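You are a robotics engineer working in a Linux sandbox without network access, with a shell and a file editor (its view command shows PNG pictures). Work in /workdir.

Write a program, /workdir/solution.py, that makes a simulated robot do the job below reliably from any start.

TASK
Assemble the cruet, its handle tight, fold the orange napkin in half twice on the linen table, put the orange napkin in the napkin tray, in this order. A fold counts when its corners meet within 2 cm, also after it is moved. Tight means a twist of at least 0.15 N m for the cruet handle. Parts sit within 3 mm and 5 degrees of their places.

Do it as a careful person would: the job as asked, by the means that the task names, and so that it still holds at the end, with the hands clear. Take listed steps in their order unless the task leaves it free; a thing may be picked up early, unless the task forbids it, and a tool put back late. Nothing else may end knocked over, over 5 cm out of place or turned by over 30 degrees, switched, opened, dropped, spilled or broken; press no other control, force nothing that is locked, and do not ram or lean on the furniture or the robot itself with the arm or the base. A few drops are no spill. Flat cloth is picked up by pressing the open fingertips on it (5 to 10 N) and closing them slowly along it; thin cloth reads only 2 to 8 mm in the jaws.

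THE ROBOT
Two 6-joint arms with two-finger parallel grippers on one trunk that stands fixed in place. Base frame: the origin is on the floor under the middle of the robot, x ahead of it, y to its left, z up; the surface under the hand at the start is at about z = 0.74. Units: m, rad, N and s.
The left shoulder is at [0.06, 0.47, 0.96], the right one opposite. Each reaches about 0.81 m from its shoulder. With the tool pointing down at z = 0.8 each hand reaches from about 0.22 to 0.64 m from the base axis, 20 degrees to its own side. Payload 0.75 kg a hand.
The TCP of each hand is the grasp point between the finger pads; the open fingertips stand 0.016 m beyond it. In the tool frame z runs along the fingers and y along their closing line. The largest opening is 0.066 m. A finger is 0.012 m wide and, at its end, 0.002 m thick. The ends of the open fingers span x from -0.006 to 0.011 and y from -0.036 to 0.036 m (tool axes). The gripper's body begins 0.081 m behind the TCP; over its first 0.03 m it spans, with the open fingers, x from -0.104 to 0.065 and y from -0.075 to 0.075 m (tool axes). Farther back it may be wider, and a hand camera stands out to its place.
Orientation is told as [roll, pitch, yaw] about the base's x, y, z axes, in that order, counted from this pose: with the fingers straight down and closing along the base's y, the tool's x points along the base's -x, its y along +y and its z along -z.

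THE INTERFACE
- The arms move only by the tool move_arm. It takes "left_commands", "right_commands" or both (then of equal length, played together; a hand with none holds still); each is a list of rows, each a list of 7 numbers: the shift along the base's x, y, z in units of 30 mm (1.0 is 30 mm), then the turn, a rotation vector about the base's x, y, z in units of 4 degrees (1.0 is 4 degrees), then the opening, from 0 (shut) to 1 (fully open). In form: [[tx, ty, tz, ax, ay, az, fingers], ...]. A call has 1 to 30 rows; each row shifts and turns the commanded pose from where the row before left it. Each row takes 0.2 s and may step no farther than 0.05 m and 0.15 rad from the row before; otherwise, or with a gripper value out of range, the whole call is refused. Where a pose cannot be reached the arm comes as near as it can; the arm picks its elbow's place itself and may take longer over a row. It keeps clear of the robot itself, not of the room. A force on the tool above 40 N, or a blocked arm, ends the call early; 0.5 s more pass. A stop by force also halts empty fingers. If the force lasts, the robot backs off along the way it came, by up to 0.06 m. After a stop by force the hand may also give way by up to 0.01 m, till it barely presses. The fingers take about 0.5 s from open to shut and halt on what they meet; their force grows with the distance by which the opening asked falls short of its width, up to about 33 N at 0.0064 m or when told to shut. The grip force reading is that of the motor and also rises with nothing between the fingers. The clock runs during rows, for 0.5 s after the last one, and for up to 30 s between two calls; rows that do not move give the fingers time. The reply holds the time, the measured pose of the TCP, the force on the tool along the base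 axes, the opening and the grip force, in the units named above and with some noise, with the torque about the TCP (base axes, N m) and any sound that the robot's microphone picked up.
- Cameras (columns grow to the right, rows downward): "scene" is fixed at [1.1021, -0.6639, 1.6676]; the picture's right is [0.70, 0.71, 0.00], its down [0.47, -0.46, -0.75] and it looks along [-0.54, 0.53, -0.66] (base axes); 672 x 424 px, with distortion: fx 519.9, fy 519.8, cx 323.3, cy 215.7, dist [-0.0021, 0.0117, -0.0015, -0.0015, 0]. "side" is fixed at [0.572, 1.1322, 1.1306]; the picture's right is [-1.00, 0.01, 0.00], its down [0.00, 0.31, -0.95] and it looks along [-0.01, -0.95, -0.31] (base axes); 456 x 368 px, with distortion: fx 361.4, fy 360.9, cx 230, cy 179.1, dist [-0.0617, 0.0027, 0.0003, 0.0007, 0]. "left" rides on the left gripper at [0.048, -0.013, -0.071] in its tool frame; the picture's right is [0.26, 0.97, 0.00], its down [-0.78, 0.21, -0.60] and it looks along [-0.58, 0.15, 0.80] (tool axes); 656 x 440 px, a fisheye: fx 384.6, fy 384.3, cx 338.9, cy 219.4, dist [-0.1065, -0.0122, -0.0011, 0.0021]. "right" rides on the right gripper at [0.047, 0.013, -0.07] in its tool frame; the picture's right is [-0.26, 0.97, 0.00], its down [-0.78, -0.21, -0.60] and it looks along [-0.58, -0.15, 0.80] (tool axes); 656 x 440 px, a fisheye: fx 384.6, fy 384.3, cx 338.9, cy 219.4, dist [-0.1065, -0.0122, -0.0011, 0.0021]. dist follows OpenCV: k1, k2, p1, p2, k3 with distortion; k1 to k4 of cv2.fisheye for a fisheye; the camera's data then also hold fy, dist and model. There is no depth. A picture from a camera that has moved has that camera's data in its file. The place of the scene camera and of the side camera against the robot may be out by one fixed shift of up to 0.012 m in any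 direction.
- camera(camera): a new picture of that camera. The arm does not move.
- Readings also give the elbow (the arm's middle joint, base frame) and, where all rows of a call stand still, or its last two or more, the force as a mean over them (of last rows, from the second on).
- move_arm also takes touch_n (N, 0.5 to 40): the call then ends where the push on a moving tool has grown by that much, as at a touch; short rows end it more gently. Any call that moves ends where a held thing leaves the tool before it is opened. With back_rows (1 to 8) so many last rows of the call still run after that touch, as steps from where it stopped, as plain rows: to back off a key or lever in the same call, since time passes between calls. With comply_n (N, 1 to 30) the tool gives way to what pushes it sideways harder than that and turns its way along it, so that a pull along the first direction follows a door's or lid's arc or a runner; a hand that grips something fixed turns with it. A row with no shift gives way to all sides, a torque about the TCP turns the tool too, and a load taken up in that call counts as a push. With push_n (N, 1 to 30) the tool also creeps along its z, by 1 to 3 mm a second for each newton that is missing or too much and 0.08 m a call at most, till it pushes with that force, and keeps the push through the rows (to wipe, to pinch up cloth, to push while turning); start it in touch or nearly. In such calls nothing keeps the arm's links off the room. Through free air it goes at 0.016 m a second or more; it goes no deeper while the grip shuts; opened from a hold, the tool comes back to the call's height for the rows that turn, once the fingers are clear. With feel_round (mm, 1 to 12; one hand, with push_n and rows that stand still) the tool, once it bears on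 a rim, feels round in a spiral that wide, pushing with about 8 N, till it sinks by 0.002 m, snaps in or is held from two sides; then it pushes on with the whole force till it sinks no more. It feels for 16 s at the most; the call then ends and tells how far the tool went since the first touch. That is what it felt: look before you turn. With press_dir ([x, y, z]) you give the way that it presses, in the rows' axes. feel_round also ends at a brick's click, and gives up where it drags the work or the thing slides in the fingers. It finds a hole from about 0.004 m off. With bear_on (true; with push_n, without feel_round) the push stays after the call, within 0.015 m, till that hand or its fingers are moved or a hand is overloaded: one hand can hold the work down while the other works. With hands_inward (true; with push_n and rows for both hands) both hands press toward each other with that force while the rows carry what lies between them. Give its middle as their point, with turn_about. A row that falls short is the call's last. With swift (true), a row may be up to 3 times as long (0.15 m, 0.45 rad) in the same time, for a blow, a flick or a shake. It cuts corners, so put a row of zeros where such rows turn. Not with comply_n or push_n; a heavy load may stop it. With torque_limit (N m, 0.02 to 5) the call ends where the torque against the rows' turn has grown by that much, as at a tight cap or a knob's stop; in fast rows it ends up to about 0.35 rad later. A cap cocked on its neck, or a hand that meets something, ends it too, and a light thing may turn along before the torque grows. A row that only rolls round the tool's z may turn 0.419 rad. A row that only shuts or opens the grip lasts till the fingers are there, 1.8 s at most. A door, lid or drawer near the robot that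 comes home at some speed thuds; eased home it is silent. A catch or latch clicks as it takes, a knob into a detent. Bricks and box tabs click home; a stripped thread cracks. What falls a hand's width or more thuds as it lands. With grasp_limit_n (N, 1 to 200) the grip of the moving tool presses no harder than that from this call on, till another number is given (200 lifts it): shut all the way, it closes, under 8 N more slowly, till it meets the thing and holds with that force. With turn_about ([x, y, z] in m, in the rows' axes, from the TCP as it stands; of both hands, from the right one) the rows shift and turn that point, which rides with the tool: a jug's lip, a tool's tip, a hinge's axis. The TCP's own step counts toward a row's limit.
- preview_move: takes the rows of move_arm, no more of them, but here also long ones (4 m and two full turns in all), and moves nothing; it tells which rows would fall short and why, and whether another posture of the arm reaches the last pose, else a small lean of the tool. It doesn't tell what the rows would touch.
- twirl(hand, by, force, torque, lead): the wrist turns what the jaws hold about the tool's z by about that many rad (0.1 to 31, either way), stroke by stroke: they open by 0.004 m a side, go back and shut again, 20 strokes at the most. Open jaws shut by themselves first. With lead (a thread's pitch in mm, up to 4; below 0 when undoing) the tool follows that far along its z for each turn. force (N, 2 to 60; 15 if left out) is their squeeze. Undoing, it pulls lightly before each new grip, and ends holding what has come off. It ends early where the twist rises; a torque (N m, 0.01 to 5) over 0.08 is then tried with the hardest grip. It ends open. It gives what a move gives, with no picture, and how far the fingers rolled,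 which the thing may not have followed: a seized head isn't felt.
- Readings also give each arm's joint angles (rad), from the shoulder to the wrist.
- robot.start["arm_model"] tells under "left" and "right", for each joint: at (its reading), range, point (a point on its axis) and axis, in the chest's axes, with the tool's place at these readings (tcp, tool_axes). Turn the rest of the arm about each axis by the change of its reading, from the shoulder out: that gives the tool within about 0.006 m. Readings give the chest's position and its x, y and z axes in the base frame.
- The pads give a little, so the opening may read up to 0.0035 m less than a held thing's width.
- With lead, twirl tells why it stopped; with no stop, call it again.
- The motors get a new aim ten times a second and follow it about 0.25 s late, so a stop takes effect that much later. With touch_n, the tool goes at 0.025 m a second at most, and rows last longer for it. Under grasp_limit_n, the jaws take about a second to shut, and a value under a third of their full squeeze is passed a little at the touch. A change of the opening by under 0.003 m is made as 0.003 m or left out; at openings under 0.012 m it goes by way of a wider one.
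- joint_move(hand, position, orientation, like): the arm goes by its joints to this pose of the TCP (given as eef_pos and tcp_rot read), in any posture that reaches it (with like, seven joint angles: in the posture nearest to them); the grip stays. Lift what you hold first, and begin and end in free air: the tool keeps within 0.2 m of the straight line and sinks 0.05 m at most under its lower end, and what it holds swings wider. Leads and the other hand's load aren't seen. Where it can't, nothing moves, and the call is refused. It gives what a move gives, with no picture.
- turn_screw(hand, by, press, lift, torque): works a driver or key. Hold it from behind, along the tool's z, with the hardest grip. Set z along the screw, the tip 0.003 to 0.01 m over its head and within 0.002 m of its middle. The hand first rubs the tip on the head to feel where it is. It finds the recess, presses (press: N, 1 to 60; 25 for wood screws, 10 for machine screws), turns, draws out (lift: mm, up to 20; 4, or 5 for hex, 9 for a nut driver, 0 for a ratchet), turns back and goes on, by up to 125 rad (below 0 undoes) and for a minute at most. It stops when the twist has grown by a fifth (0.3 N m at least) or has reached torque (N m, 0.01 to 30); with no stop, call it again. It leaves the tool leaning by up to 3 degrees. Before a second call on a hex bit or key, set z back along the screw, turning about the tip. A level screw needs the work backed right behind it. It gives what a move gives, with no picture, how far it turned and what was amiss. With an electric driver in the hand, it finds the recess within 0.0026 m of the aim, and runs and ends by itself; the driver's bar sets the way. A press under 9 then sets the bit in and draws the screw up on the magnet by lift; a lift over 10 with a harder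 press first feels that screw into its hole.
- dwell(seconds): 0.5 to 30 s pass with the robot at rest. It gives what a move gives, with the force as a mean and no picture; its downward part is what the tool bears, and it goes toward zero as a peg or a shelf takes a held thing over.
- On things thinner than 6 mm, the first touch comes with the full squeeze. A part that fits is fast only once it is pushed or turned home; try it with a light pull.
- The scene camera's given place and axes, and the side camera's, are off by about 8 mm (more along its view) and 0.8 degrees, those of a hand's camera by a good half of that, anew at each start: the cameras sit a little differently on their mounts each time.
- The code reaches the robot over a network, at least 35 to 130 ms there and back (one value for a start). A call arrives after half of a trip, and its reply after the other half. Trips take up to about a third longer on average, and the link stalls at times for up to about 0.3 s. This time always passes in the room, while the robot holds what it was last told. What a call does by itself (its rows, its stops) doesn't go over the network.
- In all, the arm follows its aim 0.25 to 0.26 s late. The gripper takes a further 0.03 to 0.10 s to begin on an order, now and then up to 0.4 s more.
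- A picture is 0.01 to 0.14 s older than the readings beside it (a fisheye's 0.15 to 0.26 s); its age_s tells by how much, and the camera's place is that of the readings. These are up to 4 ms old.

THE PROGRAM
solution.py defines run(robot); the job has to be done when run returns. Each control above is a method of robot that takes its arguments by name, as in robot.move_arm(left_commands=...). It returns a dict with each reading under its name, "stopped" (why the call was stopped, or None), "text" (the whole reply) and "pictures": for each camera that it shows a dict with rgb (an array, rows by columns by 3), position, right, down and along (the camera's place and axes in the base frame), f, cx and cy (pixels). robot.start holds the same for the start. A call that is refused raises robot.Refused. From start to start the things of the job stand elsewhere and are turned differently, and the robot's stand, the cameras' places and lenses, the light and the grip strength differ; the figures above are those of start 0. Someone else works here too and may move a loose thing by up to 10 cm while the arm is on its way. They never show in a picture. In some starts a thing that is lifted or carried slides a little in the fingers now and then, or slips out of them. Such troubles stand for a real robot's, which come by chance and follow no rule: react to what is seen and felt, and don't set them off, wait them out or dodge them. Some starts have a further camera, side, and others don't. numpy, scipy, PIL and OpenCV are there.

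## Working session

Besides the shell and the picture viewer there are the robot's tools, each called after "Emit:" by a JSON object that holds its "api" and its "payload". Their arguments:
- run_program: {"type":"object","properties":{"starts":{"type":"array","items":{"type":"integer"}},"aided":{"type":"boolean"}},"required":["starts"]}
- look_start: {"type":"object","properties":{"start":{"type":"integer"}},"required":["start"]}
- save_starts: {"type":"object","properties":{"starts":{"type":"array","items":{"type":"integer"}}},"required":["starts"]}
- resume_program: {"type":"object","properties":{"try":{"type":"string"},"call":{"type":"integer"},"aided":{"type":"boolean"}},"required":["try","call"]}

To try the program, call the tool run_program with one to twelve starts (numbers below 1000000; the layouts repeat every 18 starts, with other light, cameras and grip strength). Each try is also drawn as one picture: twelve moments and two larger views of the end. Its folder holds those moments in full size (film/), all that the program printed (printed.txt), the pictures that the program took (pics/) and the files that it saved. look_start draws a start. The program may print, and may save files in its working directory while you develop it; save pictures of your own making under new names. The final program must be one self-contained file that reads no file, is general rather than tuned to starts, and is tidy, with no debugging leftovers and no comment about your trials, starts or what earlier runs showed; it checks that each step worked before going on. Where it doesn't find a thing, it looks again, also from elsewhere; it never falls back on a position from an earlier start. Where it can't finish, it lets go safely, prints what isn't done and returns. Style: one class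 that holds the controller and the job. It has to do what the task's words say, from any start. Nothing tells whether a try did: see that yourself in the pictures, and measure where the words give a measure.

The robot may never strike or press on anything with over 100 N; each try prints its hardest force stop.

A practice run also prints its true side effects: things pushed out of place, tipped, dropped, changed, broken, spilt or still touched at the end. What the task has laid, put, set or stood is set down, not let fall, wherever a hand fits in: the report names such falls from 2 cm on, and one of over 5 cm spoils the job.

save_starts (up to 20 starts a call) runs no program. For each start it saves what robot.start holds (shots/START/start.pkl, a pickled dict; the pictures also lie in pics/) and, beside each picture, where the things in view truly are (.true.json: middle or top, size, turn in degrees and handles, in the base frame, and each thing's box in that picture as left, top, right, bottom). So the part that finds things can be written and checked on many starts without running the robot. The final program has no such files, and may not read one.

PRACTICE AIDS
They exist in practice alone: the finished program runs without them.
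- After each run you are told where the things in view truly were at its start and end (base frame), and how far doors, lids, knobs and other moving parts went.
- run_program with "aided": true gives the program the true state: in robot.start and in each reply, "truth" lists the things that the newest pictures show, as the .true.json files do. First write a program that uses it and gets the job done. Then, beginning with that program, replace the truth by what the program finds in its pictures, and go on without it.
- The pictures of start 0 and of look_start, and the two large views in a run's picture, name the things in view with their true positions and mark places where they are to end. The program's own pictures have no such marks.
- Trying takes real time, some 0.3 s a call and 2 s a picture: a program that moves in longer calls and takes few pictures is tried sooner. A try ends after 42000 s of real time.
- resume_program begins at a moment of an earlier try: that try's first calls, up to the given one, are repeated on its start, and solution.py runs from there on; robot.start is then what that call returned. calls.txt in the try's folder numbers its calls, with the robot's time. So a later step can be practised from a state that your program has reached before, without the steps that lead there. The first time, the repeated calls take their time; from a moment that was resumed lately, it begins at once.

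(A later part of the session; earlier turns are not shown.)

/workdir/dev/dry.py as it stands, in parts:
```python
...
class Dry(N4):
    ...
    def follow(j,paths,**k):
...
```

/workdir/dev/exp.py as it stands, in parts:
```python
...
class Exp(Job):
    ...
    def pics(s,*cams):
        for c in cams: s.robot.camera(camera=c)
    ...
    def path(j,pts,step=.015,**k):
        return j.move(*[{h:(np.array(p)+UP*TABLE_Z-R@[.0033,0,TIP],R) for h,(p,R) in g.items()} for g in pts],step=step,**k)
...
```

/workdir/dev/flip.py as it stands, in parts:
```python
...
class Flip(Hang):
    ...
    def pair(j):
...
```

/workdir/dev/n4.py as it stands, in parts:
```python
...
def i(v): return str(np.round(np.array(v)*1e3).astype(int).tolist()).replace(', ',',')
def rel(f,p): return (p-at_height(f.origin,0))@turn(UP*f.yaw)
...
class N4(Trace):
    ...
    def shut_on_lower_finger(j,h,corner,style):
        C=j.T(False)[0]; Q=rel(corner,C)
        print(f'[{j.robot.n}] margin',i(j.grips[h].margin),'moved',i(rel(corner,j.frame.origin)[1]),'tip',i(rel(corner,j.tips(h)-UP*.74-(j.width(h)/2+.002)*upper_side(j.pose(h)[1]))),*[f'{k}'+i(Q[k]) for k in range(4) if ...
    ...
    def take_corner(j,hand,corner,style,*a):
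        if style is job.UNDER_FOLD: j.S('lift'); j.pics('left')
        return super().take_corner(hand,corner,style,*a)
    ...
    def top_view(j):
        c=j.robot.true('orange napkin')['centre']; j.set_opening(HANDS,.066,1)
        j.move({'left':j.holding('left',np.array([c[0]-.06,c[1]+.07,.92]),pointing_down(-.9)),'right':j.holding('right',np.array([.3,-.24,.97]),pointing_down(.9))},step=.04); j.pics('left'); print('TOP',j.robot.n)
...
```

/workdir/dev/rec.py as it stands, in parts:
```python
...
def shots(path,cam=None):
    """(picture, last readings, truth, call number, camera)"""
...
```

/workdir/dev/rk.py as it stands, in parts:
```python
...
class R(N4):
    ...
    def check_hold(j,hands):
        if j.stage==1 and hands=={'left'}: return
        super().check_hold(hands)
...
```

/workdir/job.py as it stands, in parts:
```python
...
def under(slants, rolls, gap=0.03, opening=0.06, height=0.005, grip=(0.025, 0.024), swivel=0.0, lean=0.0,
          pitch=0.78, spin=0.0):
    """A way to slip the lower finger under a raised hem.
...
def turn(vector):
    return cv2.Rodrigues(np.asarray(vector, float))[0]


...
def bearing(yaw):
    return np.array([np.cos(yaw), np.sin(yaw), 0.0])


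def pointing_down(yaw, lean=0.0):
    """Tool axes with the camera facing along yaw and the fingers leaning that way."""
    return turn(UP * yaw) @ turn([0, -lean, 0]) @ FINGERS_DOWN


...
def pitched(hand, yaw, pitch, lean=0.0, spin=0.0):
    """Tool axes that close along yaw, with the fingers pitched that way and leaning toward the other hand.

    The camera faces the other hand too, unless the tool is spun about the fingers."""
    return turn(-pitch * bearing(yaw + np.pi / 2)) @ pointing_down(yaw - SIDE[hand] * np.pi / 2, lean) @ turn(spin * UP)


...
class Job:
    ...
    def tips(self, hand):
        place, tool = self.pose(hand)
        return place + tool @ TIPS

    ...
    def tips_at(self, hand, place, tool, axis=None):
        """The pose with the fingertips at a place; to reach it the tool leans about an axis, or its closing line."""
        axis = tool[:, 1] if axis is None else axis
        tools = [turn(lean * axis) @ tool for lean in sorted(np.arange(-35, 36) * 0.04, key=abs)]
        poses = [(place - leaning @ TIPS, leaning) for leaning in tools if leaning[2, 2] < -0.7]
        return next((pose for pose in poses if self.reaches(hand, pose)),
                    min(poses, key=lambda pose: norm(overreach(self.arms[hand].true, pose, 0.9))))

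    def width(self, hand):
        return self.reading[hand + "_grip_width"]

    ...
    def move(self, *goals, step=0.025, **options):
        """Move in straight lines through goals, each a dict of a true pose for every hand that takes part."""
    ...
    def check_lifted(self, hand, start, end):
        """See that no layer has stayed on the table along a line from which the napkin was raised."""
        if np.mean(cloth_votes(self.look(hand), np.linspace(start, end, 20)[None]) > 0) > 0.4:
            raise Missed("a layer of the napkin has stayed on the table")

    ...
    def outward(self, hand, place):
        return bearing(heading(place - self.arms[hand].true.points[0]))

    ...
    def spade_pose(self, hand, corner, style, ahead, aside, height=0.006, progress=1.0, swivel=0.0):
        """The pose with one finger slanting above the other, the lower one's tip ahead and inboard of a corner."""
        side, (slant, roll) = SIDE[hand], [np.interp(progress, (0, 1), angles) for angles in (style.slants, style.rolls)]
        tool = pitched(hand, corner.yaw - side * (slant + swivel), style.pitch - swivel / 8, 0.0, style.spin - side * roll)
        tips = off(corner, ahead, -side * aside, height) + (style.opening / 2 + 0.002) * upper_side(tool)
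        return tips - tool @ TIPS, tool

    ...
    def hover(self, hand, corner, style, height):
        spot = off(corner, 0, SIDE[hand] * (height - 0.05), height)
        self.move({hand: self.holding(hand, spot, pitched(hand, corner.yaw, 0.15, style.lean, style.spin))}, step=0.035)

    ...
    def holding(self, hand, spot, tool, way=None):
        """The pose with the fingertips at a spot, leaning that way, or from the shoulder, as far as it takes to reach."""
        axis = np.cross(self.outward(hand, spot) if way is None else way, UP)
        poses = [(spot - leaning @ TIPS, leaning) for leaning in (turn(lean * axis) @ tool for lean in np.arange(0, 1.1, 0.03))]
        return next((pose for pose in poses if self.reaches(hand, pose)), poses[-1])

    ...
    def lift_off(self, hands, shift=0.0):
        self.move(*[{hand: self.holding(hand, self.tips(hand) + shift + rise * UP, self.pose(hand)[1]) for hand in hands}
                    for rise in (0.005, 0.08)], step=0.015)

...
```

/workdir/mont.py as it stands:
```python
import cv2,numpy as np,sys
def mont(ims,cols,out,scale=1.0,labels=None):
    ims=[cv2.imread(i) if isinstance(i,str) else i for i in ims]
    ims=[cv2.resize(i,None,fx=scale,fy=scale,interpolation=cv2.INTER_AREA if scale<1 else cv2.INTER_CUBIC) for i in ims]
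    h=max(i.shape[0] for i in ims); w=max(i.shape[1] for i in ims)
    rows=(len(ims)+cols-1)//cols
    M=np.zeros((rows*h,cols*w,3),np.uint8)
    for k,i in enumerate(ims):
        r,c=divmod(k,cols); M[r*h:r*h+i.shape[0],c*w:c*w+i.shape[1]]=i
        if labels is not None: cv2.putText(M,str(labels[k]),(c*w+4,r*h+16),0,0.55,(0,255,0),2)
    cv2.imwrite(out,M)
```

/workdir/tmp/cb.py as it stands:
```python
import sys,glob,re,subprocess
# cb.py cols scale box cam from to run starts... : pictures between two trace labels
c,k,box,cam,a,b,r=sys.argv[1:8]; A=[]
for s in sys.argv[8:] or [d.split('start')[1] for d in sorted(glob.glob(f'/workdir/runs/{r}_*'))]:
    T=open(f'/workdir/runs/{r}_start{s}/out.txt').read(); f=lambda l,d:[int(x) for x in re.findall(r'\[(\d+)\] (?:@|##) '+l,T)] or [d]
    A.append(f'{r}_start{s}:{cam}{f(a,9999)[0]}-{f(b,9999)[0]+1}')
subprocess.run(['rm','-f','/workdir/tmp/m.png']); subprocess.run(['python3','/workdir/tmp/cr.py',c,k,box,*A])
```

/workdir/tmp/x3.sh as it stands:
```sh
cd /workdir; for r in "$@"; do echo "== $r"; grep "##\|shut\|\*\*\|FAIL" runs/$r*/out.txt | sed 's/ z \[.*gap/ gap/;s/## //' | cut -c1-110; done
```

Emit:
{"api": "run_program", "payload": {"starts": [67,72,80,88], "aided": true}}

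```text
start 67: the program ran to its end; ended at 215 s after 170 calls; force stops 0; side effects: dinner napkin is still touched; picture: runs/228_start67/film.png
truly, at the start (base frame, m): salt pot middle [0.355, -0.272, 0.775], turned -90.0 degrees; pepper pot middle [0.355, -0.342, 0.775], turned -90.0 degrees; oregano pot middle [0.433, -0.45, 0.775], turned -90.0 degrees; mustard pot middle [0.352, -0.418, 0.775], turned -90.0 degrees; cruet column middle [0.5, -0.45, 0.771], turned -90.0 degrees; cruet handle middle [0.55, -0.42, 0.764], turned -90.0 degrees; orange napkin middle [0.399, -0.019, 0.741], its own corners [[0.197, 0.131, 0.741], [0.252, -0.22, 0.741], [0.599, -0.165, 0.741], [0.546, 0.177, 0.741]], 98% lying open; linen table top [0.545, -0.02, 0.74], turned -90.0 degrees; napkin tray top [0.445, 0.32, 0.745], turned -90.0 degrees; cruet tray middle [0.445, -0.36, 0.746], turned -90.0 degrees; cruet stand middle [0.489, -0.324, 0.783], turned -90.0 degrees
truly, at the end (base frame, m): salt pot middle [0.355, -0.272, 0.775], turned -90.0 degrees; pepper pot middle [0.355, -0.342, 0.775], turned -90.0 degrees; oregano pot middle [0.433, -0.45, 0.775], turned -90.0 degrees; mustard pot middle [0.352, -0.418, 0.775], turned -90.0 degrees; cruet column middle [0.5, -0.45, 0.771], turned -90.0 degrees; cruet handle middle [0.55, -0.42, 0.764], turned -90.0 degrees; orange napkin middle [0.511, -0.035, 0.747], its own corners [[0.361, 0.042, 0.794], [0.583, -0.21, 0.741], [0.597, -0.215, 0.741], [0.326, 0.01, 0.741]], 50% lying open; linen table top [0.545, -0.02, 0.74], turned -90.0 degrees; napkin tray top [0.445, 0.32, 0.745], turned -90.0 degrees; napkin tray middle [0.445, 0.32, 0.755], turned -90.0 degrees; cruet stand middle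 [0.489, -0.324, 0.783], turned -90.0 degrees; cruet tray middle [0.445, -0.36, 0.746], turned -90.0 degrees

start 72: the program ran to its end; ended at 254 s after 188 calls; force stops 0; side effects: dinner napkin is still touched; picture: runs/228_start72/film.png
truly, at the start (base frame, m): salt pot middle [0.355, -0.272, 0.775], turned -90.0 degrees; pepper pot middle [0.355, -0.342, 0.775], turned -90.0 degrees; oregano pot middle [0.433, -0.45, 0.775], turned -90.0 degrees; mustard pot middle [0.352, -0.418, 0.775], turned -90.0 degrees; cruet column middle [0.5, -0.45, 0.771], turned -90.0 degrees; cruet handle middle [0.55, -0.42, 0.764], turned -90.0 degrees; orange napkin middle [0.452, 0.001, 0.741], its own corners [[0.273, 0.178, 0.741], [0.278, -0.178, 0.741], [0.629, -0.172, 0.741], [0.625, 0.174, 0.741]], 98% lying open; linen table top [0.545, -0.02, 0.74], turned -90.0 degrees; napkin tray top [0.445, 0.32, 0.745], turned -90.0 degrees; cruet tray middle [0.445, -0.36, 0.746], turned -90.0 degrees; cruet stand middle [0.489, -0.324, 0.783], turned -90.0 degrees; napkin tray middle [0.445, 0.32, 0.755], turned -90.0 degrees
truly, at the end (base frame, m): salt pot middle [0.355, -0.272, 0.775], turned -90.0 degrees; pepper pot middle [0.355, -0.342, 0.775], turned -90.0 degrees; oregano pot middle [0.433, -0.45, 0.775], turned -90.0 degrees; mustard pot middle [0.352, -0.418, 0.775], turned -90.0 degrees; cruet column middle [0.5, -0.45, 0.771], turned -90.0 degrees; cruet handle middle [0.55, -0.42, 0.764], turned -90.0 degrees; orange napkin middle [0.51, -0.012, 0.752], its own corners [[0.367, 0.074, 0.817], [0.597, -0.162, 0.747], [0.565, -0.198, 0.741], [0.38, 0.082, 0.787]], 44% lying open; linen table top [0.545, -0.02, 0.74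], turned -90.0 degrees; napkin tray top [0.445, 0.32, 0.745], turned -90.0 degrees; napkin tray middle [0.445, 0.32, 0.755], turned -90.0 degrees; cruet stand middle [0.489, -0.324, 0.783], turned -90.0 degrees; cruet tray middle [0.445, -0.36, 0.746], turned -90.0 degrees

start 80: the program ran to its end; ended at 230 s after 170 calls; force stops 0; side effects: dinner napkin is still touched; picture: runs/228_start80/film.png
truly, at the start (base frame, m): salt pot middle [0.355, -0.272, 0.775], turned -90.0 degrees; pepper pot middle [0.355, -0.342, 0.775], turned -90.0 degrees; oregano pot middle [0.433, -0.45, 0.775], turned -90.0 degrees; mustard pot middle [0.352, -0.418, 0.775], turned -90.0 degrees; cruet column middle [0.5, -0.45, 0.771], turned -90.0 degrees; cruet handle middle [0.55, -0.42, 0.764], turned -90.0 degrees; orange napkin middle [0.472, -0.046, 0.741], its own corners [[0.296, 0.134, 0.741], [0.296, -0.222, 0.741], [0.647, -0.221, 0.741], [0.647, 0.125, 0.741]], 97% lying open; linen table top [0.545, -0.02, 0.74], turned -90.0 degrees; napkin tray top [0.445, 0.32, 0.745], turned -90.0 degrees; cruet tray middle [0.445, -0.36, 0.746], turned -90.0 degrees; cruet stand middle [0.489, -0.324, 0.783], turned -90.0 degrees; napkin tray middle [0.445, 0.32, 0.755], turned -90.0 degrees
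truly, at the end (base frame, m): salt pot middle [0.355, -0.272, 0.775], turned -90.0 degrees; pepper pot middle [0.355, -0.342, 0.775], turned -90.0 degrees; oregano pot middle [0.433, -0.45, 0.775], turned -90.0 degrees; mustard pot middle [0.352, -0.418, 0.775], turned -90.0 degrees; cruet column middle [0.5, -0.45, 0.771], turned -90.0 degrees; cruet handle middle [0.55, -0.42, 0.764], turned -90.0 degrees; orange napkin middle [0.498, -0.037, 0.753], its own corners [[0.358, 0.043, 0.79], [0.563, -0.218, 0.741], [0.569, -0.218, 0.741], [0.359, 0.039, 0.791]], 45% lying open; linen table top [0.545, -0.02, 0.74], turned -90.0 degrees; napkin tray top [0.445, 0.32, 0.745], turned -90.0 degrees; napkin tray middle [0.445, 0.32, 0.755], turned -90.0 degrees; cruet stand middle [0.489, -0.324, 0.783], turned -90.0 degrees; cruet tray middle [0.445, -0.36, 0.746], turned -90.0 degrees

start 88: the program ran to its end; ended at 267 s after 199 calls; force stops 0; side effects: dinner napkin is still touched; picture: runs/228_start88/film.png
truly, at the start (base frame, m): salt pot middle [0.355, -0.272, 0.775], turned -90.0 degrees; pepper pot middle [0.355, -0.342, 0.775], turned -90.0 degrees; oregano pot middle [0.433, -0.45, 0.775], turned -90.0 degrees; mustard pot middle [0.352, -0.418, 0.775], turned -90.0 degrees; cruet column middle [0.5, -0.45, 0.771], turned -90.0 degrees; cruet handle middle [0.55, -0.42, 0.764], turned -90.0 degrees; orange napkin middle [0.471, -0.002, 0.741], its own corners [[0.286, 0.169, 0.741], [0.304, -0.187, 0.741], [0.654, -0.168, 0.741], [0.638, 0.178, 0.741]], 97% lying open; linen table top [0.545, -0.02, 0.74], turned -90.0 degrees; napkin tray top [0.445, 0.32, 0.745], turned -90.0 degrees; cruet tray middle [0.445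, -0.36, 0.746], turned -90.0 degrees; cruet stand middle [0.489, -0.324, 0.783], turned -90.0 degrees
truly, at the end (base frame, m): salt pot middle [0.355, -0.272, 0.775], turned -90.0 degrees; pepper pot middle [0.355, -0.342, 0.775], turned -90.0 degrees; oregano pot middle [0.433, -0.45, 0.775], turned -90.0 degrees; mustard pot middle [0.352, -0.418, 0.775], turned -90.0 degrees; cruet column middle [0.5, -0.45, 0.771], turned -90.0 degrees; cruet handle middle [0.55, -0.42, 0.764], turned -90.0 degrees; orange napkin middle [0.504, -0.042, 0.746], its own corners [[0.319, 0.005, 0.741], [0.589, -0.215, 0.742], [0.59, -0.216, 0.741], [0.335, 0.019, 0.741]], 46% lying open; linen table top [0.545, -0.02, 0.74], turned -90.0 degrees; napkin tray top [0.445, 0.32, 0.745], turned -90.0 degrees; napkin tray middle [0.445, 0.32, 0.755], turned -90.0 degrees; cruet stand middle [0.489, -0.324, 0.783], turned -90.0 degrees; cruet tray middle [0.445, -0.36, 0.746], turned -90.0 degrees
```

```bash
cd /workdir; cat > tmp/b1.py <<'E'
import sys,re,glob
for r in sys.argv[1:]:
  for d in sorted(glob.glob(f'/workdir/runs/{r}*')):
    T=open(d+'/out.txt').read()
    if '## fold1' not in T: print(d[-2:],'no fold1',re.findall('FAIL.*',T)); continue
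    pre=re.findall('FAIL.*',T[:T.rindex('## fold1')]); T=T[T.rindex('## fold1')-7:]; o=[]
    for l in T.split('\n'):
        if m:=re.search(r'fold1 0-3(\S+) 1-2(\S+).*top (\d+)',l): o.append(f'f1 {m[1]} h{m[3]}')
        elif m:=re.search(r'(\d+)\] @ (\w+) w(\S+) \[(\S+)\] (\d+)',l):
            if m[2]!='shut': o.append(f'{m[2]} {m[4]}'.replace('],[','/')+(' w'+m[3] if m[2] in('lift','pair') else ''))
        elif m:=re.search(r'\] shut w(\S+) r (.*)',l): o.append(f'R w{m[1].split(",")[1]} '+re.sub(r'(\d)\[(-?\d+),-?\d+',r'\1:\2',m[2]))
        elif m:=re.search(r'## (fold2|tray).* 3-2(\S+) 0-2(\S+) 1-2(\S+).*gap (\d+) top (\d+)',l): o.append(f'{m[1]} {m[2]}/{m[3]}/{m[4]} G{m[5]} h{m[6]}')
        elif m:=re.search(r'FAIL.*|%%.*',l): o.append(m[0][:60])
    print(d.split('start')[1],*pre,re.sub(r'[][]','',' | '.join(o)))
E
python3 tmp/b1.py 228; python3 tmp/cb.py 4 .55 0,0,656,440 r lift fold 228 >/dev/null; ls runs/228_start80/pics | tail -30 | grep png | tr '\n' ' '; cat tmp/cr.py
```

```text
67 f1 0,0 h7 | flat 1,6,2/1,6,1 | R w79  | lift 3,73,54/10,74,50 w400,79 | FAIL a corner of the napkin could not be gripped
72 FAIL anew [[48,171,3],[35,-180,36],[3,-178,1],[3,176,1]] f1 38,-3 h18 | flat 5,61,8/2,23,1 | R w26 0:-5,-30 | lift 10,72,77/13,86,47 w403,26 | FAIL a corner of the napkin could not be gripped
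80 f1 2,2 h9 | flat 2,6,1/4,4,1 | R w138  | lift 7,70,50/10,68,51 w404,136 | FAIL a corner of the napkin could not be gripped
88 f1 2,1 h8 | flat -1,11,1/0,9,1 | R w23 0:-17,-11 | lift 3,70,60/11,77,53 w395,21 | fold 3,70,61/10,76,53 | free -15,51,2/-5,66,1 | prop -17,36,1/-10,55,1 | R w0  | R w0  | FAIL a corner of the napkin could not be gripped
156_scene.png 157_right.png 159_left.png 163_left.png 165_left.png 167_left.png 169_left.png 172_scene.png 175_left.png 178_left.png 181_left.png 183_left.png 185_left.png 187_left.png 190_scene.png import sys,glob,cv2; sys.path[:0]=['/workdir','/workdir/dev']
import numpy as np
from mont import mont; from rec import *
# usage: cr.py cols scale x0,y0,x1,y1 run:call,call ... -> brightened crops
ims=[]; L=[]; x0,y0,x1,y1=map(int,sys.argv[3].split(',')); k=float(sys.argv[2])
for a in sys.argv[4:]:
    r,cs=a.split(':'); d=glob.glob('/workdir/runs/'+r+'*')[0]; A=shots(d); S={s['n']:s for s in A}
    for c in cs.split(','):
        if c[0] in 'lrs':
            lo,hi=map(int,c[1:].split('-')); X=[s for s in A if s['cam'][0]==c[0] and lo<=s['n']<=hi]
        else: X=[S[int(c)]]
        for s in X:
            im=(255*(s['pic']['rgb'][y0:y1,x0:x1,::-1]/255)**.65).astype(np.uint8)
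            ims.append(cv2.resize(im,None,fx=k,fy=k,interpolation=cv2.INTER_CUBIC)); L.append(f"{r[:3]}{r[9:]} {s['n']}")
mont(ims,int(sys.argv[1]),'/workdir/tmp/m.png',1.,L)Traceback (most recent call last):
  File "/workdir/tmp/cr.py", line 15, in <module>
    mont(ims,int(sys.argv[1]),'/workdir/tmp/m.png',1.,L)
    ~~~~^^^^^^^^^^^^^^^^^^^^^^^^^^^^^^^^^^^^^^^^^^^^^^^^
  File "/workdir/mont.py", line 5, in mont
    h=max(i.shape[0] for i in ims); w=max(i.shape[1] for i in ims)
ValueError: max() iterable argument is empty
```

```bash
cd /workdir && for s in 67 80 88; do grep -E "@ lift" runs/228_start$s/out.txt | cut -c1-12; grep -E "margin|fit" runs/228_start$s/out.txt | tail -4 | cut -c1-110; done; python3 - <<'E'
import sys; sys.path[:0]=['/workdir','/workdir/dev']
from rec import *
for s in (67,80,88): print([(x['n'],x['cam'][0]) for x in shots(f'/workdir/runs/228_start{s}') if x['cam']!='scene'][-12:])
E
```

```text
[141] @ lift
[144] fit 1.05 moved [0,5] 100 true
[154] margin 24 moved -6 tip [23,-23,6]
[159] fit 1.08 moved [0,-2] 50 true
[167] margin 24 moved -1 tip [23,-23,6]
[137] @ lift
[140] fit 0.99 moved [-9,-8] 225 true
[150] margin 24 moved -5 tip [22,-23,6]
[155] fit 1.13 moved [-1,-1] 50 true
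[167] margin 24 moved -12 tip [23,-24,7]
[139] @ lift
[185] fit 0.95 moved [-12,25] -150 true 0[-1,1] 3[3,20]
[188] margin 29 moved 0 tip [20,23,6] 0[1,-7,2] 3[4,18,0]
[193] fit 0.95 moved [3,-5] 50 true 0[-2,2] 3[1,22]
[196] margin 29 moved 0 tip [21,22,8] 0[0,-5,1] 3[2,20,1]
[(128, 'r'), (132, 'r'), (142, 'r'), (144, 'l'), (147, 'l'), (149, 'l'), (151, 'l'), (153, 'l'), (159, 'l'), (162, 'l'), (164, 'l'), (166, 'l')]
[(138, 'r'), (140, 'l'), (143, 'l'), (145, 'l'), (147, 'l'), (149, 'l'), (155, 'l'), (158, 'l'), (160, 'l'), (162, 'l'), (164, 'l'), (166, 'l')]
[(162, 'l'), (164, 'l'), (166, 'l'), (168, 'l'), (173, 'l'), (174, 'r'), (180, 'r'), (183, 'l'), (185, 'r'), (188, 'r'), (193, 'r'), (196, 'r')]
```

```bash
cd /workdir && python3 tmp/cr.py 4 .5 0,0,656,440 228_start67:142,144,147,153 228_start80:138,140,143,149 228_start88:173,174,183,185
```

```text
(no output)
```

View /workdir/tmp/m.png

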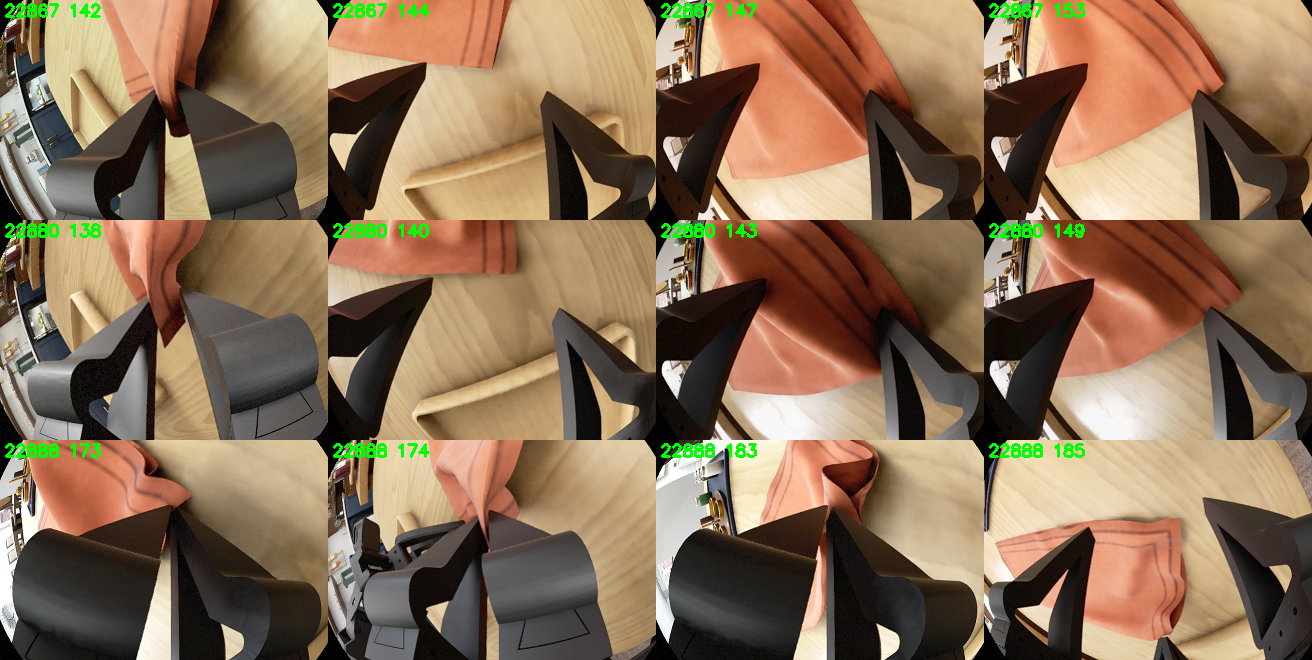

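```bash
cd /workdir
cat > dev/ar.py <<'E'
"""arch at the end edge"""
from n4 import *
class Stop(Exception): pass
ARCH=under((1.15,1.15),(0,0),opening=.055,grip=(.022,.024),pitch=.7)
class A(N4):
    D=.056; Y=.055; SHUT=.037; TILT=(.02,.035); whole=False
    def assemble_cruet(j): pass
    def arch(j,pair,shut):
        yaw=pair.yaw+np.pi/2; spot=off(pair,j.D,j.Y); O=np.linspace(.066,shut,7)
        poses=[j.tips_at('left',off(Record(origin=spot,yaw=yaw),0,o/2,.01),turn(-t*bearing(yaw))@pointing_down(yaw-np.pi)) for o,t in zip(O,np.linspace(*j.TILT,7))]
        (place,tool),j.arms['left'].opening=poses[0],O[0]
        j.move({'left':(place+.04*UP,tool)}); j.move({'left':(place+.005*UP,tool)},step=.02)
        shift=j.press('left',poses[0])-place-tool@TIPS+.002*bearing(pair.yaw)-.003*j.outward('left',place); j.pics('left'); a=rel(pair,j.tips('left'))
        j.follow({'left':[(p+shift,t) for p,t in poses]},rest=3,openings=O); j.S('arch'); print('%%',i(a[:2]),i(rel(pair,j.tips('left'))[:2]),i(j.width('left'))); j.pics('left','right')
    def take_pair(j,fold,pair):
        j.f2=Record(**vars(fold)); pair.origin=j.find_corner('right',pair,ARCH); j.f2.origin=off(pair,0,.177); j.S('flat'); j.tag='watch'
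        j.arms['right'].opening=.055
        j.move({'right':j.spade_pose('right',pair,ARCH,.01,-.075,.02)}); j.tag='arch'
        j.arch(pair,j.SHUT); j.lift_off(['left']); j.S('off'); j.pics('left'); j.tag='away'
        j.hover('left',fold,UNDER_PAIR,.08); j.tag='enter'
        j.move({'right':j.spade_pose('right',pair,ARCH,.04,-.02,.005)},step=.015); j.pics('right')
        j.move({'right':j.spade_pose('right',pair,ARCH,.047,.024,.005)},step=.01); j.S('in'); j.pics('right')
        pair.origin=off(pair,.02); j.move({'right':j.spade_pose('right',pair,ARCH,*ARCH.grip)},step=.01)
        j.grips['right']=Record(margin=.024,spin=0); j.shut_on_lower_finger('right',pair,ARCH); j.check_hold(['right']); j.S('pair'); j.pics('right')
    def take_fold(j,fold,pair):
        tool=pitched('right',pair.yaw+1.15,.7,0,-.1); pair.origin=off(pair,-.015); j.tag='prop'
        fold=Record(origin=off(fold,-.005,-.003),yaw=fold.yaw)
        j.move({'right':j.holding('right',off(pair,.024,.046,.06),tool)},step=.01); print('  in hand',j.held_at('right',True))
        j.check_lifted('right',off(pair,.025,.015),off(pair,.025,.045))
        j.take_corner('left',fold,UNDER_PAIR,repeat(off(pair,.004,.046))); j.S('both')
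    def second_fold(j):
        super().second_fold()
        if not j.whole: j.top_view(); raise Stop
    def set_down(j):
        if j.stage and not j.whole: print('FAIL',sys.exc_info()[1]); raise Stop
        super().set_down()
def go(j):
    try: j.run()
    except Stop: pass
E
cat > tmp/d2.py <<'E'
import sys; sys.path[:0]=['/workdir/dev']
from dry import *
from ar import *
class T(Dry,A):
    S=pics=check_lifted=check_unmoved=check_hold=settle=lower=lambda *a,**k:None
    held_at=lambda *a:''; holds_cloth=lambda *a:True; margin=lambda *a:.024; width=lambda *a:.03
    scoop=job.Job.scoop; shut=job.Job.shut; shut_on_lower_finger=job.Job.shut_on_lower_finger; take_corner=job.Job.take_corner
    def press(j,h,p): return p[0]+p[1]@TIPS-.01*UP
    def find_corner(j,h,c,s): j.hover(h,c,s,.06); return c.origin
j=T(); j.taken={}; y=.94-np.pi/2; pair=Record(origin=np.array([.322,-.01,.741]),yaw=y); fold=Record(origin=off(pair,0,.177),yaw=y)
exec(sys.argv[1]); j.tag='look'; j.take_pair(fold,pair); j.take_fold(fold,pair)
E
python3 tmp/d2.py pass | cut -c1-100 | head -14
cat > solution.py <<'E'
import sys; sys.path[:0]=['/workdir/dev']
from ar import *
def run(robot): go(A(robot))
E
cp solution.py tmp/x17.py
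```

```text
look    r q5  1.14 lim  0.45(j1) over   0 x 222 z 145 tray 165 cruet 183 gap 123 [-0.2  1.2  0.2] 
watch   r q5  0.43 lim  0.48(j1) over   0 x 165 z  65 tray 165 cruet 192 gap 136 [-1.6  0.4  0.6] 
arch    l q5  1.13 lim  0.37(j1) over   0 x 225 z 145 tray 133 cruet 213 gap  -1 [-0.   1.2 -1.2] 
arch    l q5  1.11 lim  0.32(j1) over   0 x 287 z 110 tray 136 cruet 207 gap  -1 [-0.   1.1 -1.2] 
arch    l q5  1.08 lim  0.25(j1) over   0 x 287 z  94 tray 127 cruet 197 gap   7 [-0.   1.1 -1.2] 
%% [23,55] [37,56] 30
arch    l q5  1.12 lim  0.26(j1) over   0 x 298 z  99 tray 136 cruet 197 gap   4 [-0.   1.3 -1.2] 
away    l q5  0.95 lim  0.37(j1) over   0 x 301 z 130 tray  65 cruet 209 gap  19 [0.5 1.  1.2] 
enter   r q5  0.37 lim  0.59(j1) over   0 x 176 z  50 tray 197 cruet 174 gap 180 [-1.5  0.4  0.4] 
enter   r q5  0.37 lim  0.50(j1) over   0 x 228 z  50 tray 163 cruet 176 gap 139 [-1.2  0.4  0.1] 
enter   r q5  0.39 lim  0.50(j1) over   0 x 249 z  51 tray 162 cruet 188 gap 139 [-1.2  0.4  0.1] 
enter   r q5  0.38 lim  0.50(j1) over   0 x 231 z  33 tray 162 cruet 188 gap 139 [-1.4  0.4  0.3] 
prop    r q5  0.39 lim  0.51(j1) over   0 x 226 z  42 tray 167 cruet 192 gap 128 [-1.   0.5 -0.2] 
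  in hand 
```

```bash
cd /workdir && python3 - <<'E'
s=open('dev/ar.py').read()
s=s.replace("j.move({'right':j.spade_pose('right',pair,ARCH,.01,-.075,.02)})","j.move({'right':j.holding('right',off(pair,.04,-.14,.02),pointing_down(pair.yaw+np.pi/2,.35))})")
s=s.replace("j.move({'right':j.spade_pose('right',pair,ARCH,.04,-.02,.005)},step=.015)","j.move(*[{'right':j.spade_pose('right',pair,ARCH,.043,-.012,h)} for h in (.04,.005)],step=.02)")
open('dev/ar.py','w').write(s)
E
python3 tmp/d2.py pass | cut -c1-100 | head -10 | grep -E "^(watch|arch|enter)"
```

```text
watch   r q5  0.20 lim  0.55(j1) over   0 x 168 z  90 tray 184 cruet 131 gap 156 [-0.1  0.2  0.2] 
arch    l q5  1.13 lim  0.37(j1) over   0 x 225 z 145 tray 133 cruet 213 gap  20 [-0.   1.2 -1.2] 
arch    l q5  1.11 lim  0.32(j1) over   0 x 287 z 110 tray 136 cruet 207 gap  20 [-0.   1.1 -1.2] 
arch    l q5  1.08 lim  0.25(j1) over   0 x 287 z  94 tray 127 cruet 197 gap  27 [-0.   1.1 -1.2] 
arch    l q5  1.12 lim  0.26(j1) over   0 x 298 z  99 tray 136 cruet 197 gap  21 [-0.   1.3 -1.2] 
enter   r q5  0.22 lim  0.58(j1) over   0 x 171 z  50 tray 191 cruet 130 gap 167 [-1.4  0.4  0.3] 
enter   r q5  0.37 lim  0.50(j1) over   0 x 234 z  50 tray 163 cruet 176 gap 139 [-1.2  0.4  0.1] 
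```

```bash
cd /workdir && sed -i 's/off(pair,.04,-.14,.02),pointing_down(pair.yaw+np.pi\/2,.35)/off(pair,.05,-.15,.02),pointing_down(pair.yaw+np.pi\/2,.15)/' dev/ar.py && python3 tmp/d2.py pass | cut -c1-100 | head -10 | grep -E "^(watch|arch|enter)"
```

```text
watch   r q5  0.49 lim  0.53(j1) over   0 x 184 z 107 tray 179 cruet 121 gap 147 [-0.   0.5  0. ] 
arch    l q5  1.13 lim  0.37(j1) over   0 x 225 z 145 tray 133 cruet 213 gap   8 [-0.   1.2 -1.2] 
arch    l q5  1.11 lim  0.32(j1) over   0 x 287 z 110 tray 136 cruet 207 gap   6 [-0.   1.1 -1.2] 
arch    l q5  1.08 lim  0.25(j1) over   0 x 287 z  94 tray 127 cruet 197 gap   7 [-0.   1.1 -1.2] 
arch    l q5  1.12 lim  0.26(j1) over   0 x 298 z  99 tray 136 cruet 197 gap   7 [-0.   1.3 -1.2] 
enter   r q5  0.37 lim  0.58(j1) over   0 x 185 z  50 tray 191 cruet 124 gap 167 [-1.4  0.4  0.3] 
enter   r q5  0.37 lim  0.50(j1) over   0 x 234 z  50 tray 163 cruet 176 gap 139 [-1.2  0.4  0.1] 
```

Emit:
{"api": "run_program", "payload": {"starts": [67,75,80,88], "aided": true}}

```text
start 67: the program ran to its end; ended at 188 s after 148 calls; force stops 0; side effects: none; picture: runs/229_start67/film.png
truly, at the start (base frame, m): salt pot middle [0.355, -0.272, 0.775], turned -90.0 degrees; pepper pot middle [0.355, -0.342, 0.775], turned -90.0 degrees; oregano pot middle [0.433, -0.45, 0.775], turned -90.0 degrees; mustard pot middle [0.352, -0.418, 0.775], turned -90.0 degrees; cruet column middle [0.5, -0.45, 0.771], turned -90.0 degrees; cruet handle middle [0.55, -0.42, 0.764], turned -90.0 degrees; orange napkin middle [0.399, -0.019, 0.741], its own corners [[0.197, 0.131, 0.741], [0.252, -0.22, 0.741], [0.599, -0.165, 0.741], [0.546, 0.177, 0.741]], 98% lying open; linen table top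 [0.545, -0.02, 0.74], turned -90.0 degrees; napkin tray top [0.445, 0.32, 0.745], turned -90.0 degrees; cruet tray middle [0.445, -0.36, 0.746], turned -90.0 degrees; cruet stand middle [0.489, -0.324, 0.783], turned -90.0 degrees
truly, at the end (base frame, m): salt pot middle [0.355, -0.272, 0.775], turned -90.0 degrees; pepper pot middle [0.355, -0.342, 0.775], turned -90.0 degrees; oregano pot middle [0.433, -0.45, 0.775], turned -90.0 degrees; mustard pot middle [0.352, -0.418, 0.775], turned -90.0 degrees; cruet column middle [0.5, -0.45, 0.771], turned -90.0 degrees; cruet handle middle [0.55, -0.42, 0.764], turned -90.0 degrees; orange napkin middle [0.503, -0.039, 0.741], its own corners [[0.312, 0.004, 0.742], [0.586, -0.214, 0.741], [0.592, -0.214, 0.741], [0.314, -0.001, 0.741]], 51% lying open; linen table top [0.545, -0.02, 0.74], turned -90.0 degrees; napkin tray top [0.445, 0.32, 0.745], turned -90.0 degrees; napkin tray middle [0.445, 0.32, 0.755], turned -90.0 degrees; cruet stand middle [0.489, -0.324, 0.783], turned -90.0 degrees; cruet tray middle [0.445, -0.36, 0.746], turned -90.0 degrees

start 75: the program ran to its end; ended at 186 s after 142 calls; force stops 0; side effects: dinner napkin is still touched; picture: runs/229_start75/film.png
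truly, at the start (base frame, m): salt pot middle [0.355, -0.272, 0.775], turned -90.0 degrees; pepper pot middle [0.355, -0.342, 0.775], turned -90.0 degrees; oregano pot middle [0.433, -0.45, 0.775], turned -90.0 degrees; mustard pot middle [0.352, -0.418, 0.775], turned -90.0 degrees; cruet column middle [0.5, -0.45, 0.771], turned -90.0 degrees; cruet handle middle [0.55, -0.42, 0.764], turned -90.0 degrees; orange napkin middle [0.42, -0.032, 0.741], its own corners [[0.253, 0.156, 0.741], [0.235, -0.199, 0.741], [0.586, -0.215, 0.741], [0.603, 0.131, 0.741]], 98% lying open; linen table top [0.545, -0.02, 0.74], turned -90.0 degrees; napkin tray top [0.445, 0.32, 0.745], turned -90.0 degrees; cruet tray middle [0.445, -0.36, 0.746], turned -90.0 degrees; cruet stand middle [0.489, -0.324, 0.783], turned -90.0 degrees; napkin tray middle [0.445, 0.32, 0.755], turned -90.0 degrees
truly, at the end (base frame, m): salt pot middle [0.355, -0.272, 0.775], turned -90.0 degrees; pepper pot middle [0.355, -0.342, 0.775], turned -90.0 degrees; oregano pot middle [0.433, -0.45, 0.775], turned -90.0 degrees; mustard pot middle [0.352, -0.418, 0.775], turned -90.0 degrees; cruet column middle [0.5, -0.45, 0.771], turned -90.0 degrees; cruet handle middle [0.55, -0.42, 0.764], turned -90.0 degrees; orange napkin middle [0.508, -0.04, 0.741], its own corners [[0.322, -0.001, 0.742], [0.594, -0.216, 0.741], [0.595, -0.216, 0.741], [0.318, 0.001, 0.741]], 51% lying open; linen table top [0.545, -0.02, 0.74], turned -90.0 degrees; napkin tray top [0.445, 0.32, 0.745], turned -90.0 degrees; napkin tray middle [0.445, 0.32, 0.755], turned -90.0 degrees; cruet stand middle [0.489, -0.324, 0.783], turned -90.0 degrees; cruet tray middle [0.445, -0.36, 0.746], turned -90.0 degrees

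start 80: the program ran to its end; ended at 203 s after 148 calls; force stops 0; side effects: none; picture: runs/229_start80/film.png
truly, at the start (base frame, m): salt pot middle [0.355, -0.272, 0.775], turned -90.0 degrees; pepper pot middle [0.355, -0.342, 0.775], turned -90.0 degrees; oregano pot middle [0.433, -0.45, 0.775], turned -90.0 degrees; mustard pot middle [0.352, -0.418, 0.775], turned -90.0 degrees; cruet column middle [0.5, -0.45, 0.771], turned -90.0 degrees; cruet handle middle [0.55, -0.42, 0.764], turned -90.0 degrees; orange napkin middle [0.472, -0.046, 0.741], its own corners [[0.296, 0.134, 0.741], [0.296, -0.222, 0.741], [0.647, -0.221, 0.741], [0.647, 0.125, 0.741]], 97% lying open; linen table top [0.545, -0.02, 0.74], turned -90.0 degrees; napkin tray top [0.445, 0.32, 0.745], turned -90.0 degrees; cruet tray middle [0.445, -0.36, 0.746], turned -90.0 degrees; cruet stand middle [0.489, -0.324, 0.783], turned -90.0 degrees; napkin tray middle [0.445, 0.32, 0.755], turned -90.0 degrees
truly, at the end (base frame, m): salt pot middle [0.355, -0.272, 0.775], turned -90.0 degrees; pepper pot middle [0.355, -0.342, 0.775], turned -90.0 degrees; oregano pot middle [0.433, -0.45, 0.775], turned -90.0 degrees; mustard pot middle [0.352, -0.418, 0.775], turned -90.0 degrees; cruet column middle [0.5, -0.45, 0.771], turned -90.0 degrees; cruet handle middle [0.55, -0.42, 0.764], turned -90.0 degrees; orange napkin middle [0.501, -0.043, 0.741], its own corners [[0.308, -0.006, 0.741], [0.589, -0.217, 0.741], [0.597, -0.216, 0.741], [0.31, -0.011, 0.741]], 51% lying open; linen table top [0.545, -0.02, 0.74], turned -90.0 degrees; napkin tray top [0.445, 0.32, 0.745], turned -90.0 degrees; napkin tray middle [0.445, 0.32, 0.755], turned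 -90.0 degrees; cruet stand middle [0.489, -0.324, 0.783], turned -90.0 degrees; cruet tray middle [0.445, -0.36, 0.746], turned -90.0 degrees

start 88: the program ran to its end; ended at 209 s after 150 calls; force stops 0; side effects: none; picture: runs/229_start88/film.png
truly, at the start (base frame, m): salt pot middle [0.355, -0.272, 0.775], turned -90.0 degrees; pepper pot middle [0.355, -0.342, 0.775], turned -90.0 degrees; oregano pot middle [0.433, -0.45, 0.775], turned -90.0 degrees; mustard pot middle [0.352, -0.418, 0.775], turned -90.0 degrees; cruet column middle [0.5, -0.45, 0.771], turned -90.0 degrees; cruet handle middle [0.55, -0.42, 0.764], turned -90.0 degrees; orange napkin middle [0.471, -0.002, 0.741], its own corners [[0.286, 0.169, 0.741], [0.304, -0.187, 0.741], [0.654, -0.168, 0.741], [0.638, 0.178, 0.741]], 97% lying open; linen table top [0.545, -0.02, 0.74], turned -90.0 degrees; napkin tray top [0.445, 0.32, 0.745], turned -90.0 degrees; cruet tray middle [0.445, -0.36, 0.746], turned -90.0 degrees; cruet stand middle [0.489, -0.324, 0.783], turned -90.0 degrees
truly, at the end (base frame, m): salt pot middle [0.355, -0.272, 0.775], turned -90.0 degrees; pepper pot middle [0.355, -0.342, 0.775], turned -90.0 degrees; oregano pot middle [0.433, -0.45, 0.775], turned -90.0 degrees; mustard pot middle [0.352, -0.418, 0.775], turned -90.0 degrees; cruet column middle [0.5, -0.45, 0.771], turned -90.0 degrees; cruet handle middle [0.55, -0.42, 0.764], turned -90.0 degrees; orange napkin middle [0.503, -0.042, 0.741], its own corners [[0.314, -0.002, 0.741], [0.588, -0.217, 0.741], [0.589, -0.217, 0.741], [0.314, -0.001, 0.741]], 51% lying open; linen table top [0.545, -0.02, 0.74], turned -90.0 degrees; napkin tray top [0.445, 0.32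, 0.745], turned -90.0 degrees; napkin tray middle [0.445, 0.32, 0.755], turned -90.0 degrees; cruet stand middle [0.489, -0.324, 0.783], turned -90.0 degrees; cruet tray middle [0.445, -0.36, 0.746], turned -90.0 degrees
```

```bash
cd /workdir; python3 tmp/b1.py 229; grep -h -E "@ (arch|off)" runs/229*/out.txt | awk '{printf "%s %s %s; ",$1,$3,$NF}'; A=""; for s in 67 75 80 88; do n=$(grep "@ arch" runs/229_start$s/out.txt | sed 's/\[\([0-9]*\)\].*/\1/'); A="$A 229_start$s:l$((n-3))-$((n+1)),r$((n+1))-$((n+2))"; done; python3 tmp/cr.py 3 .8 90,20,590,260 $A
```

```text
67 f1 1,1 h10 | flat 0,-1,1/1,-1,1 | arch -2,7,1/0,4,1 | %% 22,55 37,54 36 | off -6,1,2/-2,-2,1 | in -6,1,2/-2,-2,1 | R w0  | FAIL the napkin is not in the fingers
75 f1 -3,-3 h5 | flat 1,1,1/-2,3,1 | arch 2,5,1/0,10,1 | %% 24,55 40,54 38 | off -1,2,1/-2,2,1 | in 14,8,8/-2,2,1 | R w0  | FAIL the napkin is not in the fingers
80 f1 1,3 h10 | flat 1,0,1/4,-1,1 | arch 0,5,1/3,5,1 | %% 22,56 36,54 36 | off -3,1,1/1,-2,1 | in -3,1,1/1,-2,1 | R w0  | FAIL the napkin is not in the fingers
88 f1 -1,-2 h6 | flat 1,2,1/-1,3,1 | arch 3,6,1/2,10,1 | %% 25,55 42,53 38 | off -1,2,1/-2,2,1 | in -1,2,1/-2,2,1 | R w0  | FAIL the napkin is not in the fingers
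[134] arch 17; [138] off 9; [128] arch 16; [132] off 6; [134] arch 17; [138] off 11; [136] arch 17; [140] off 6; 
```

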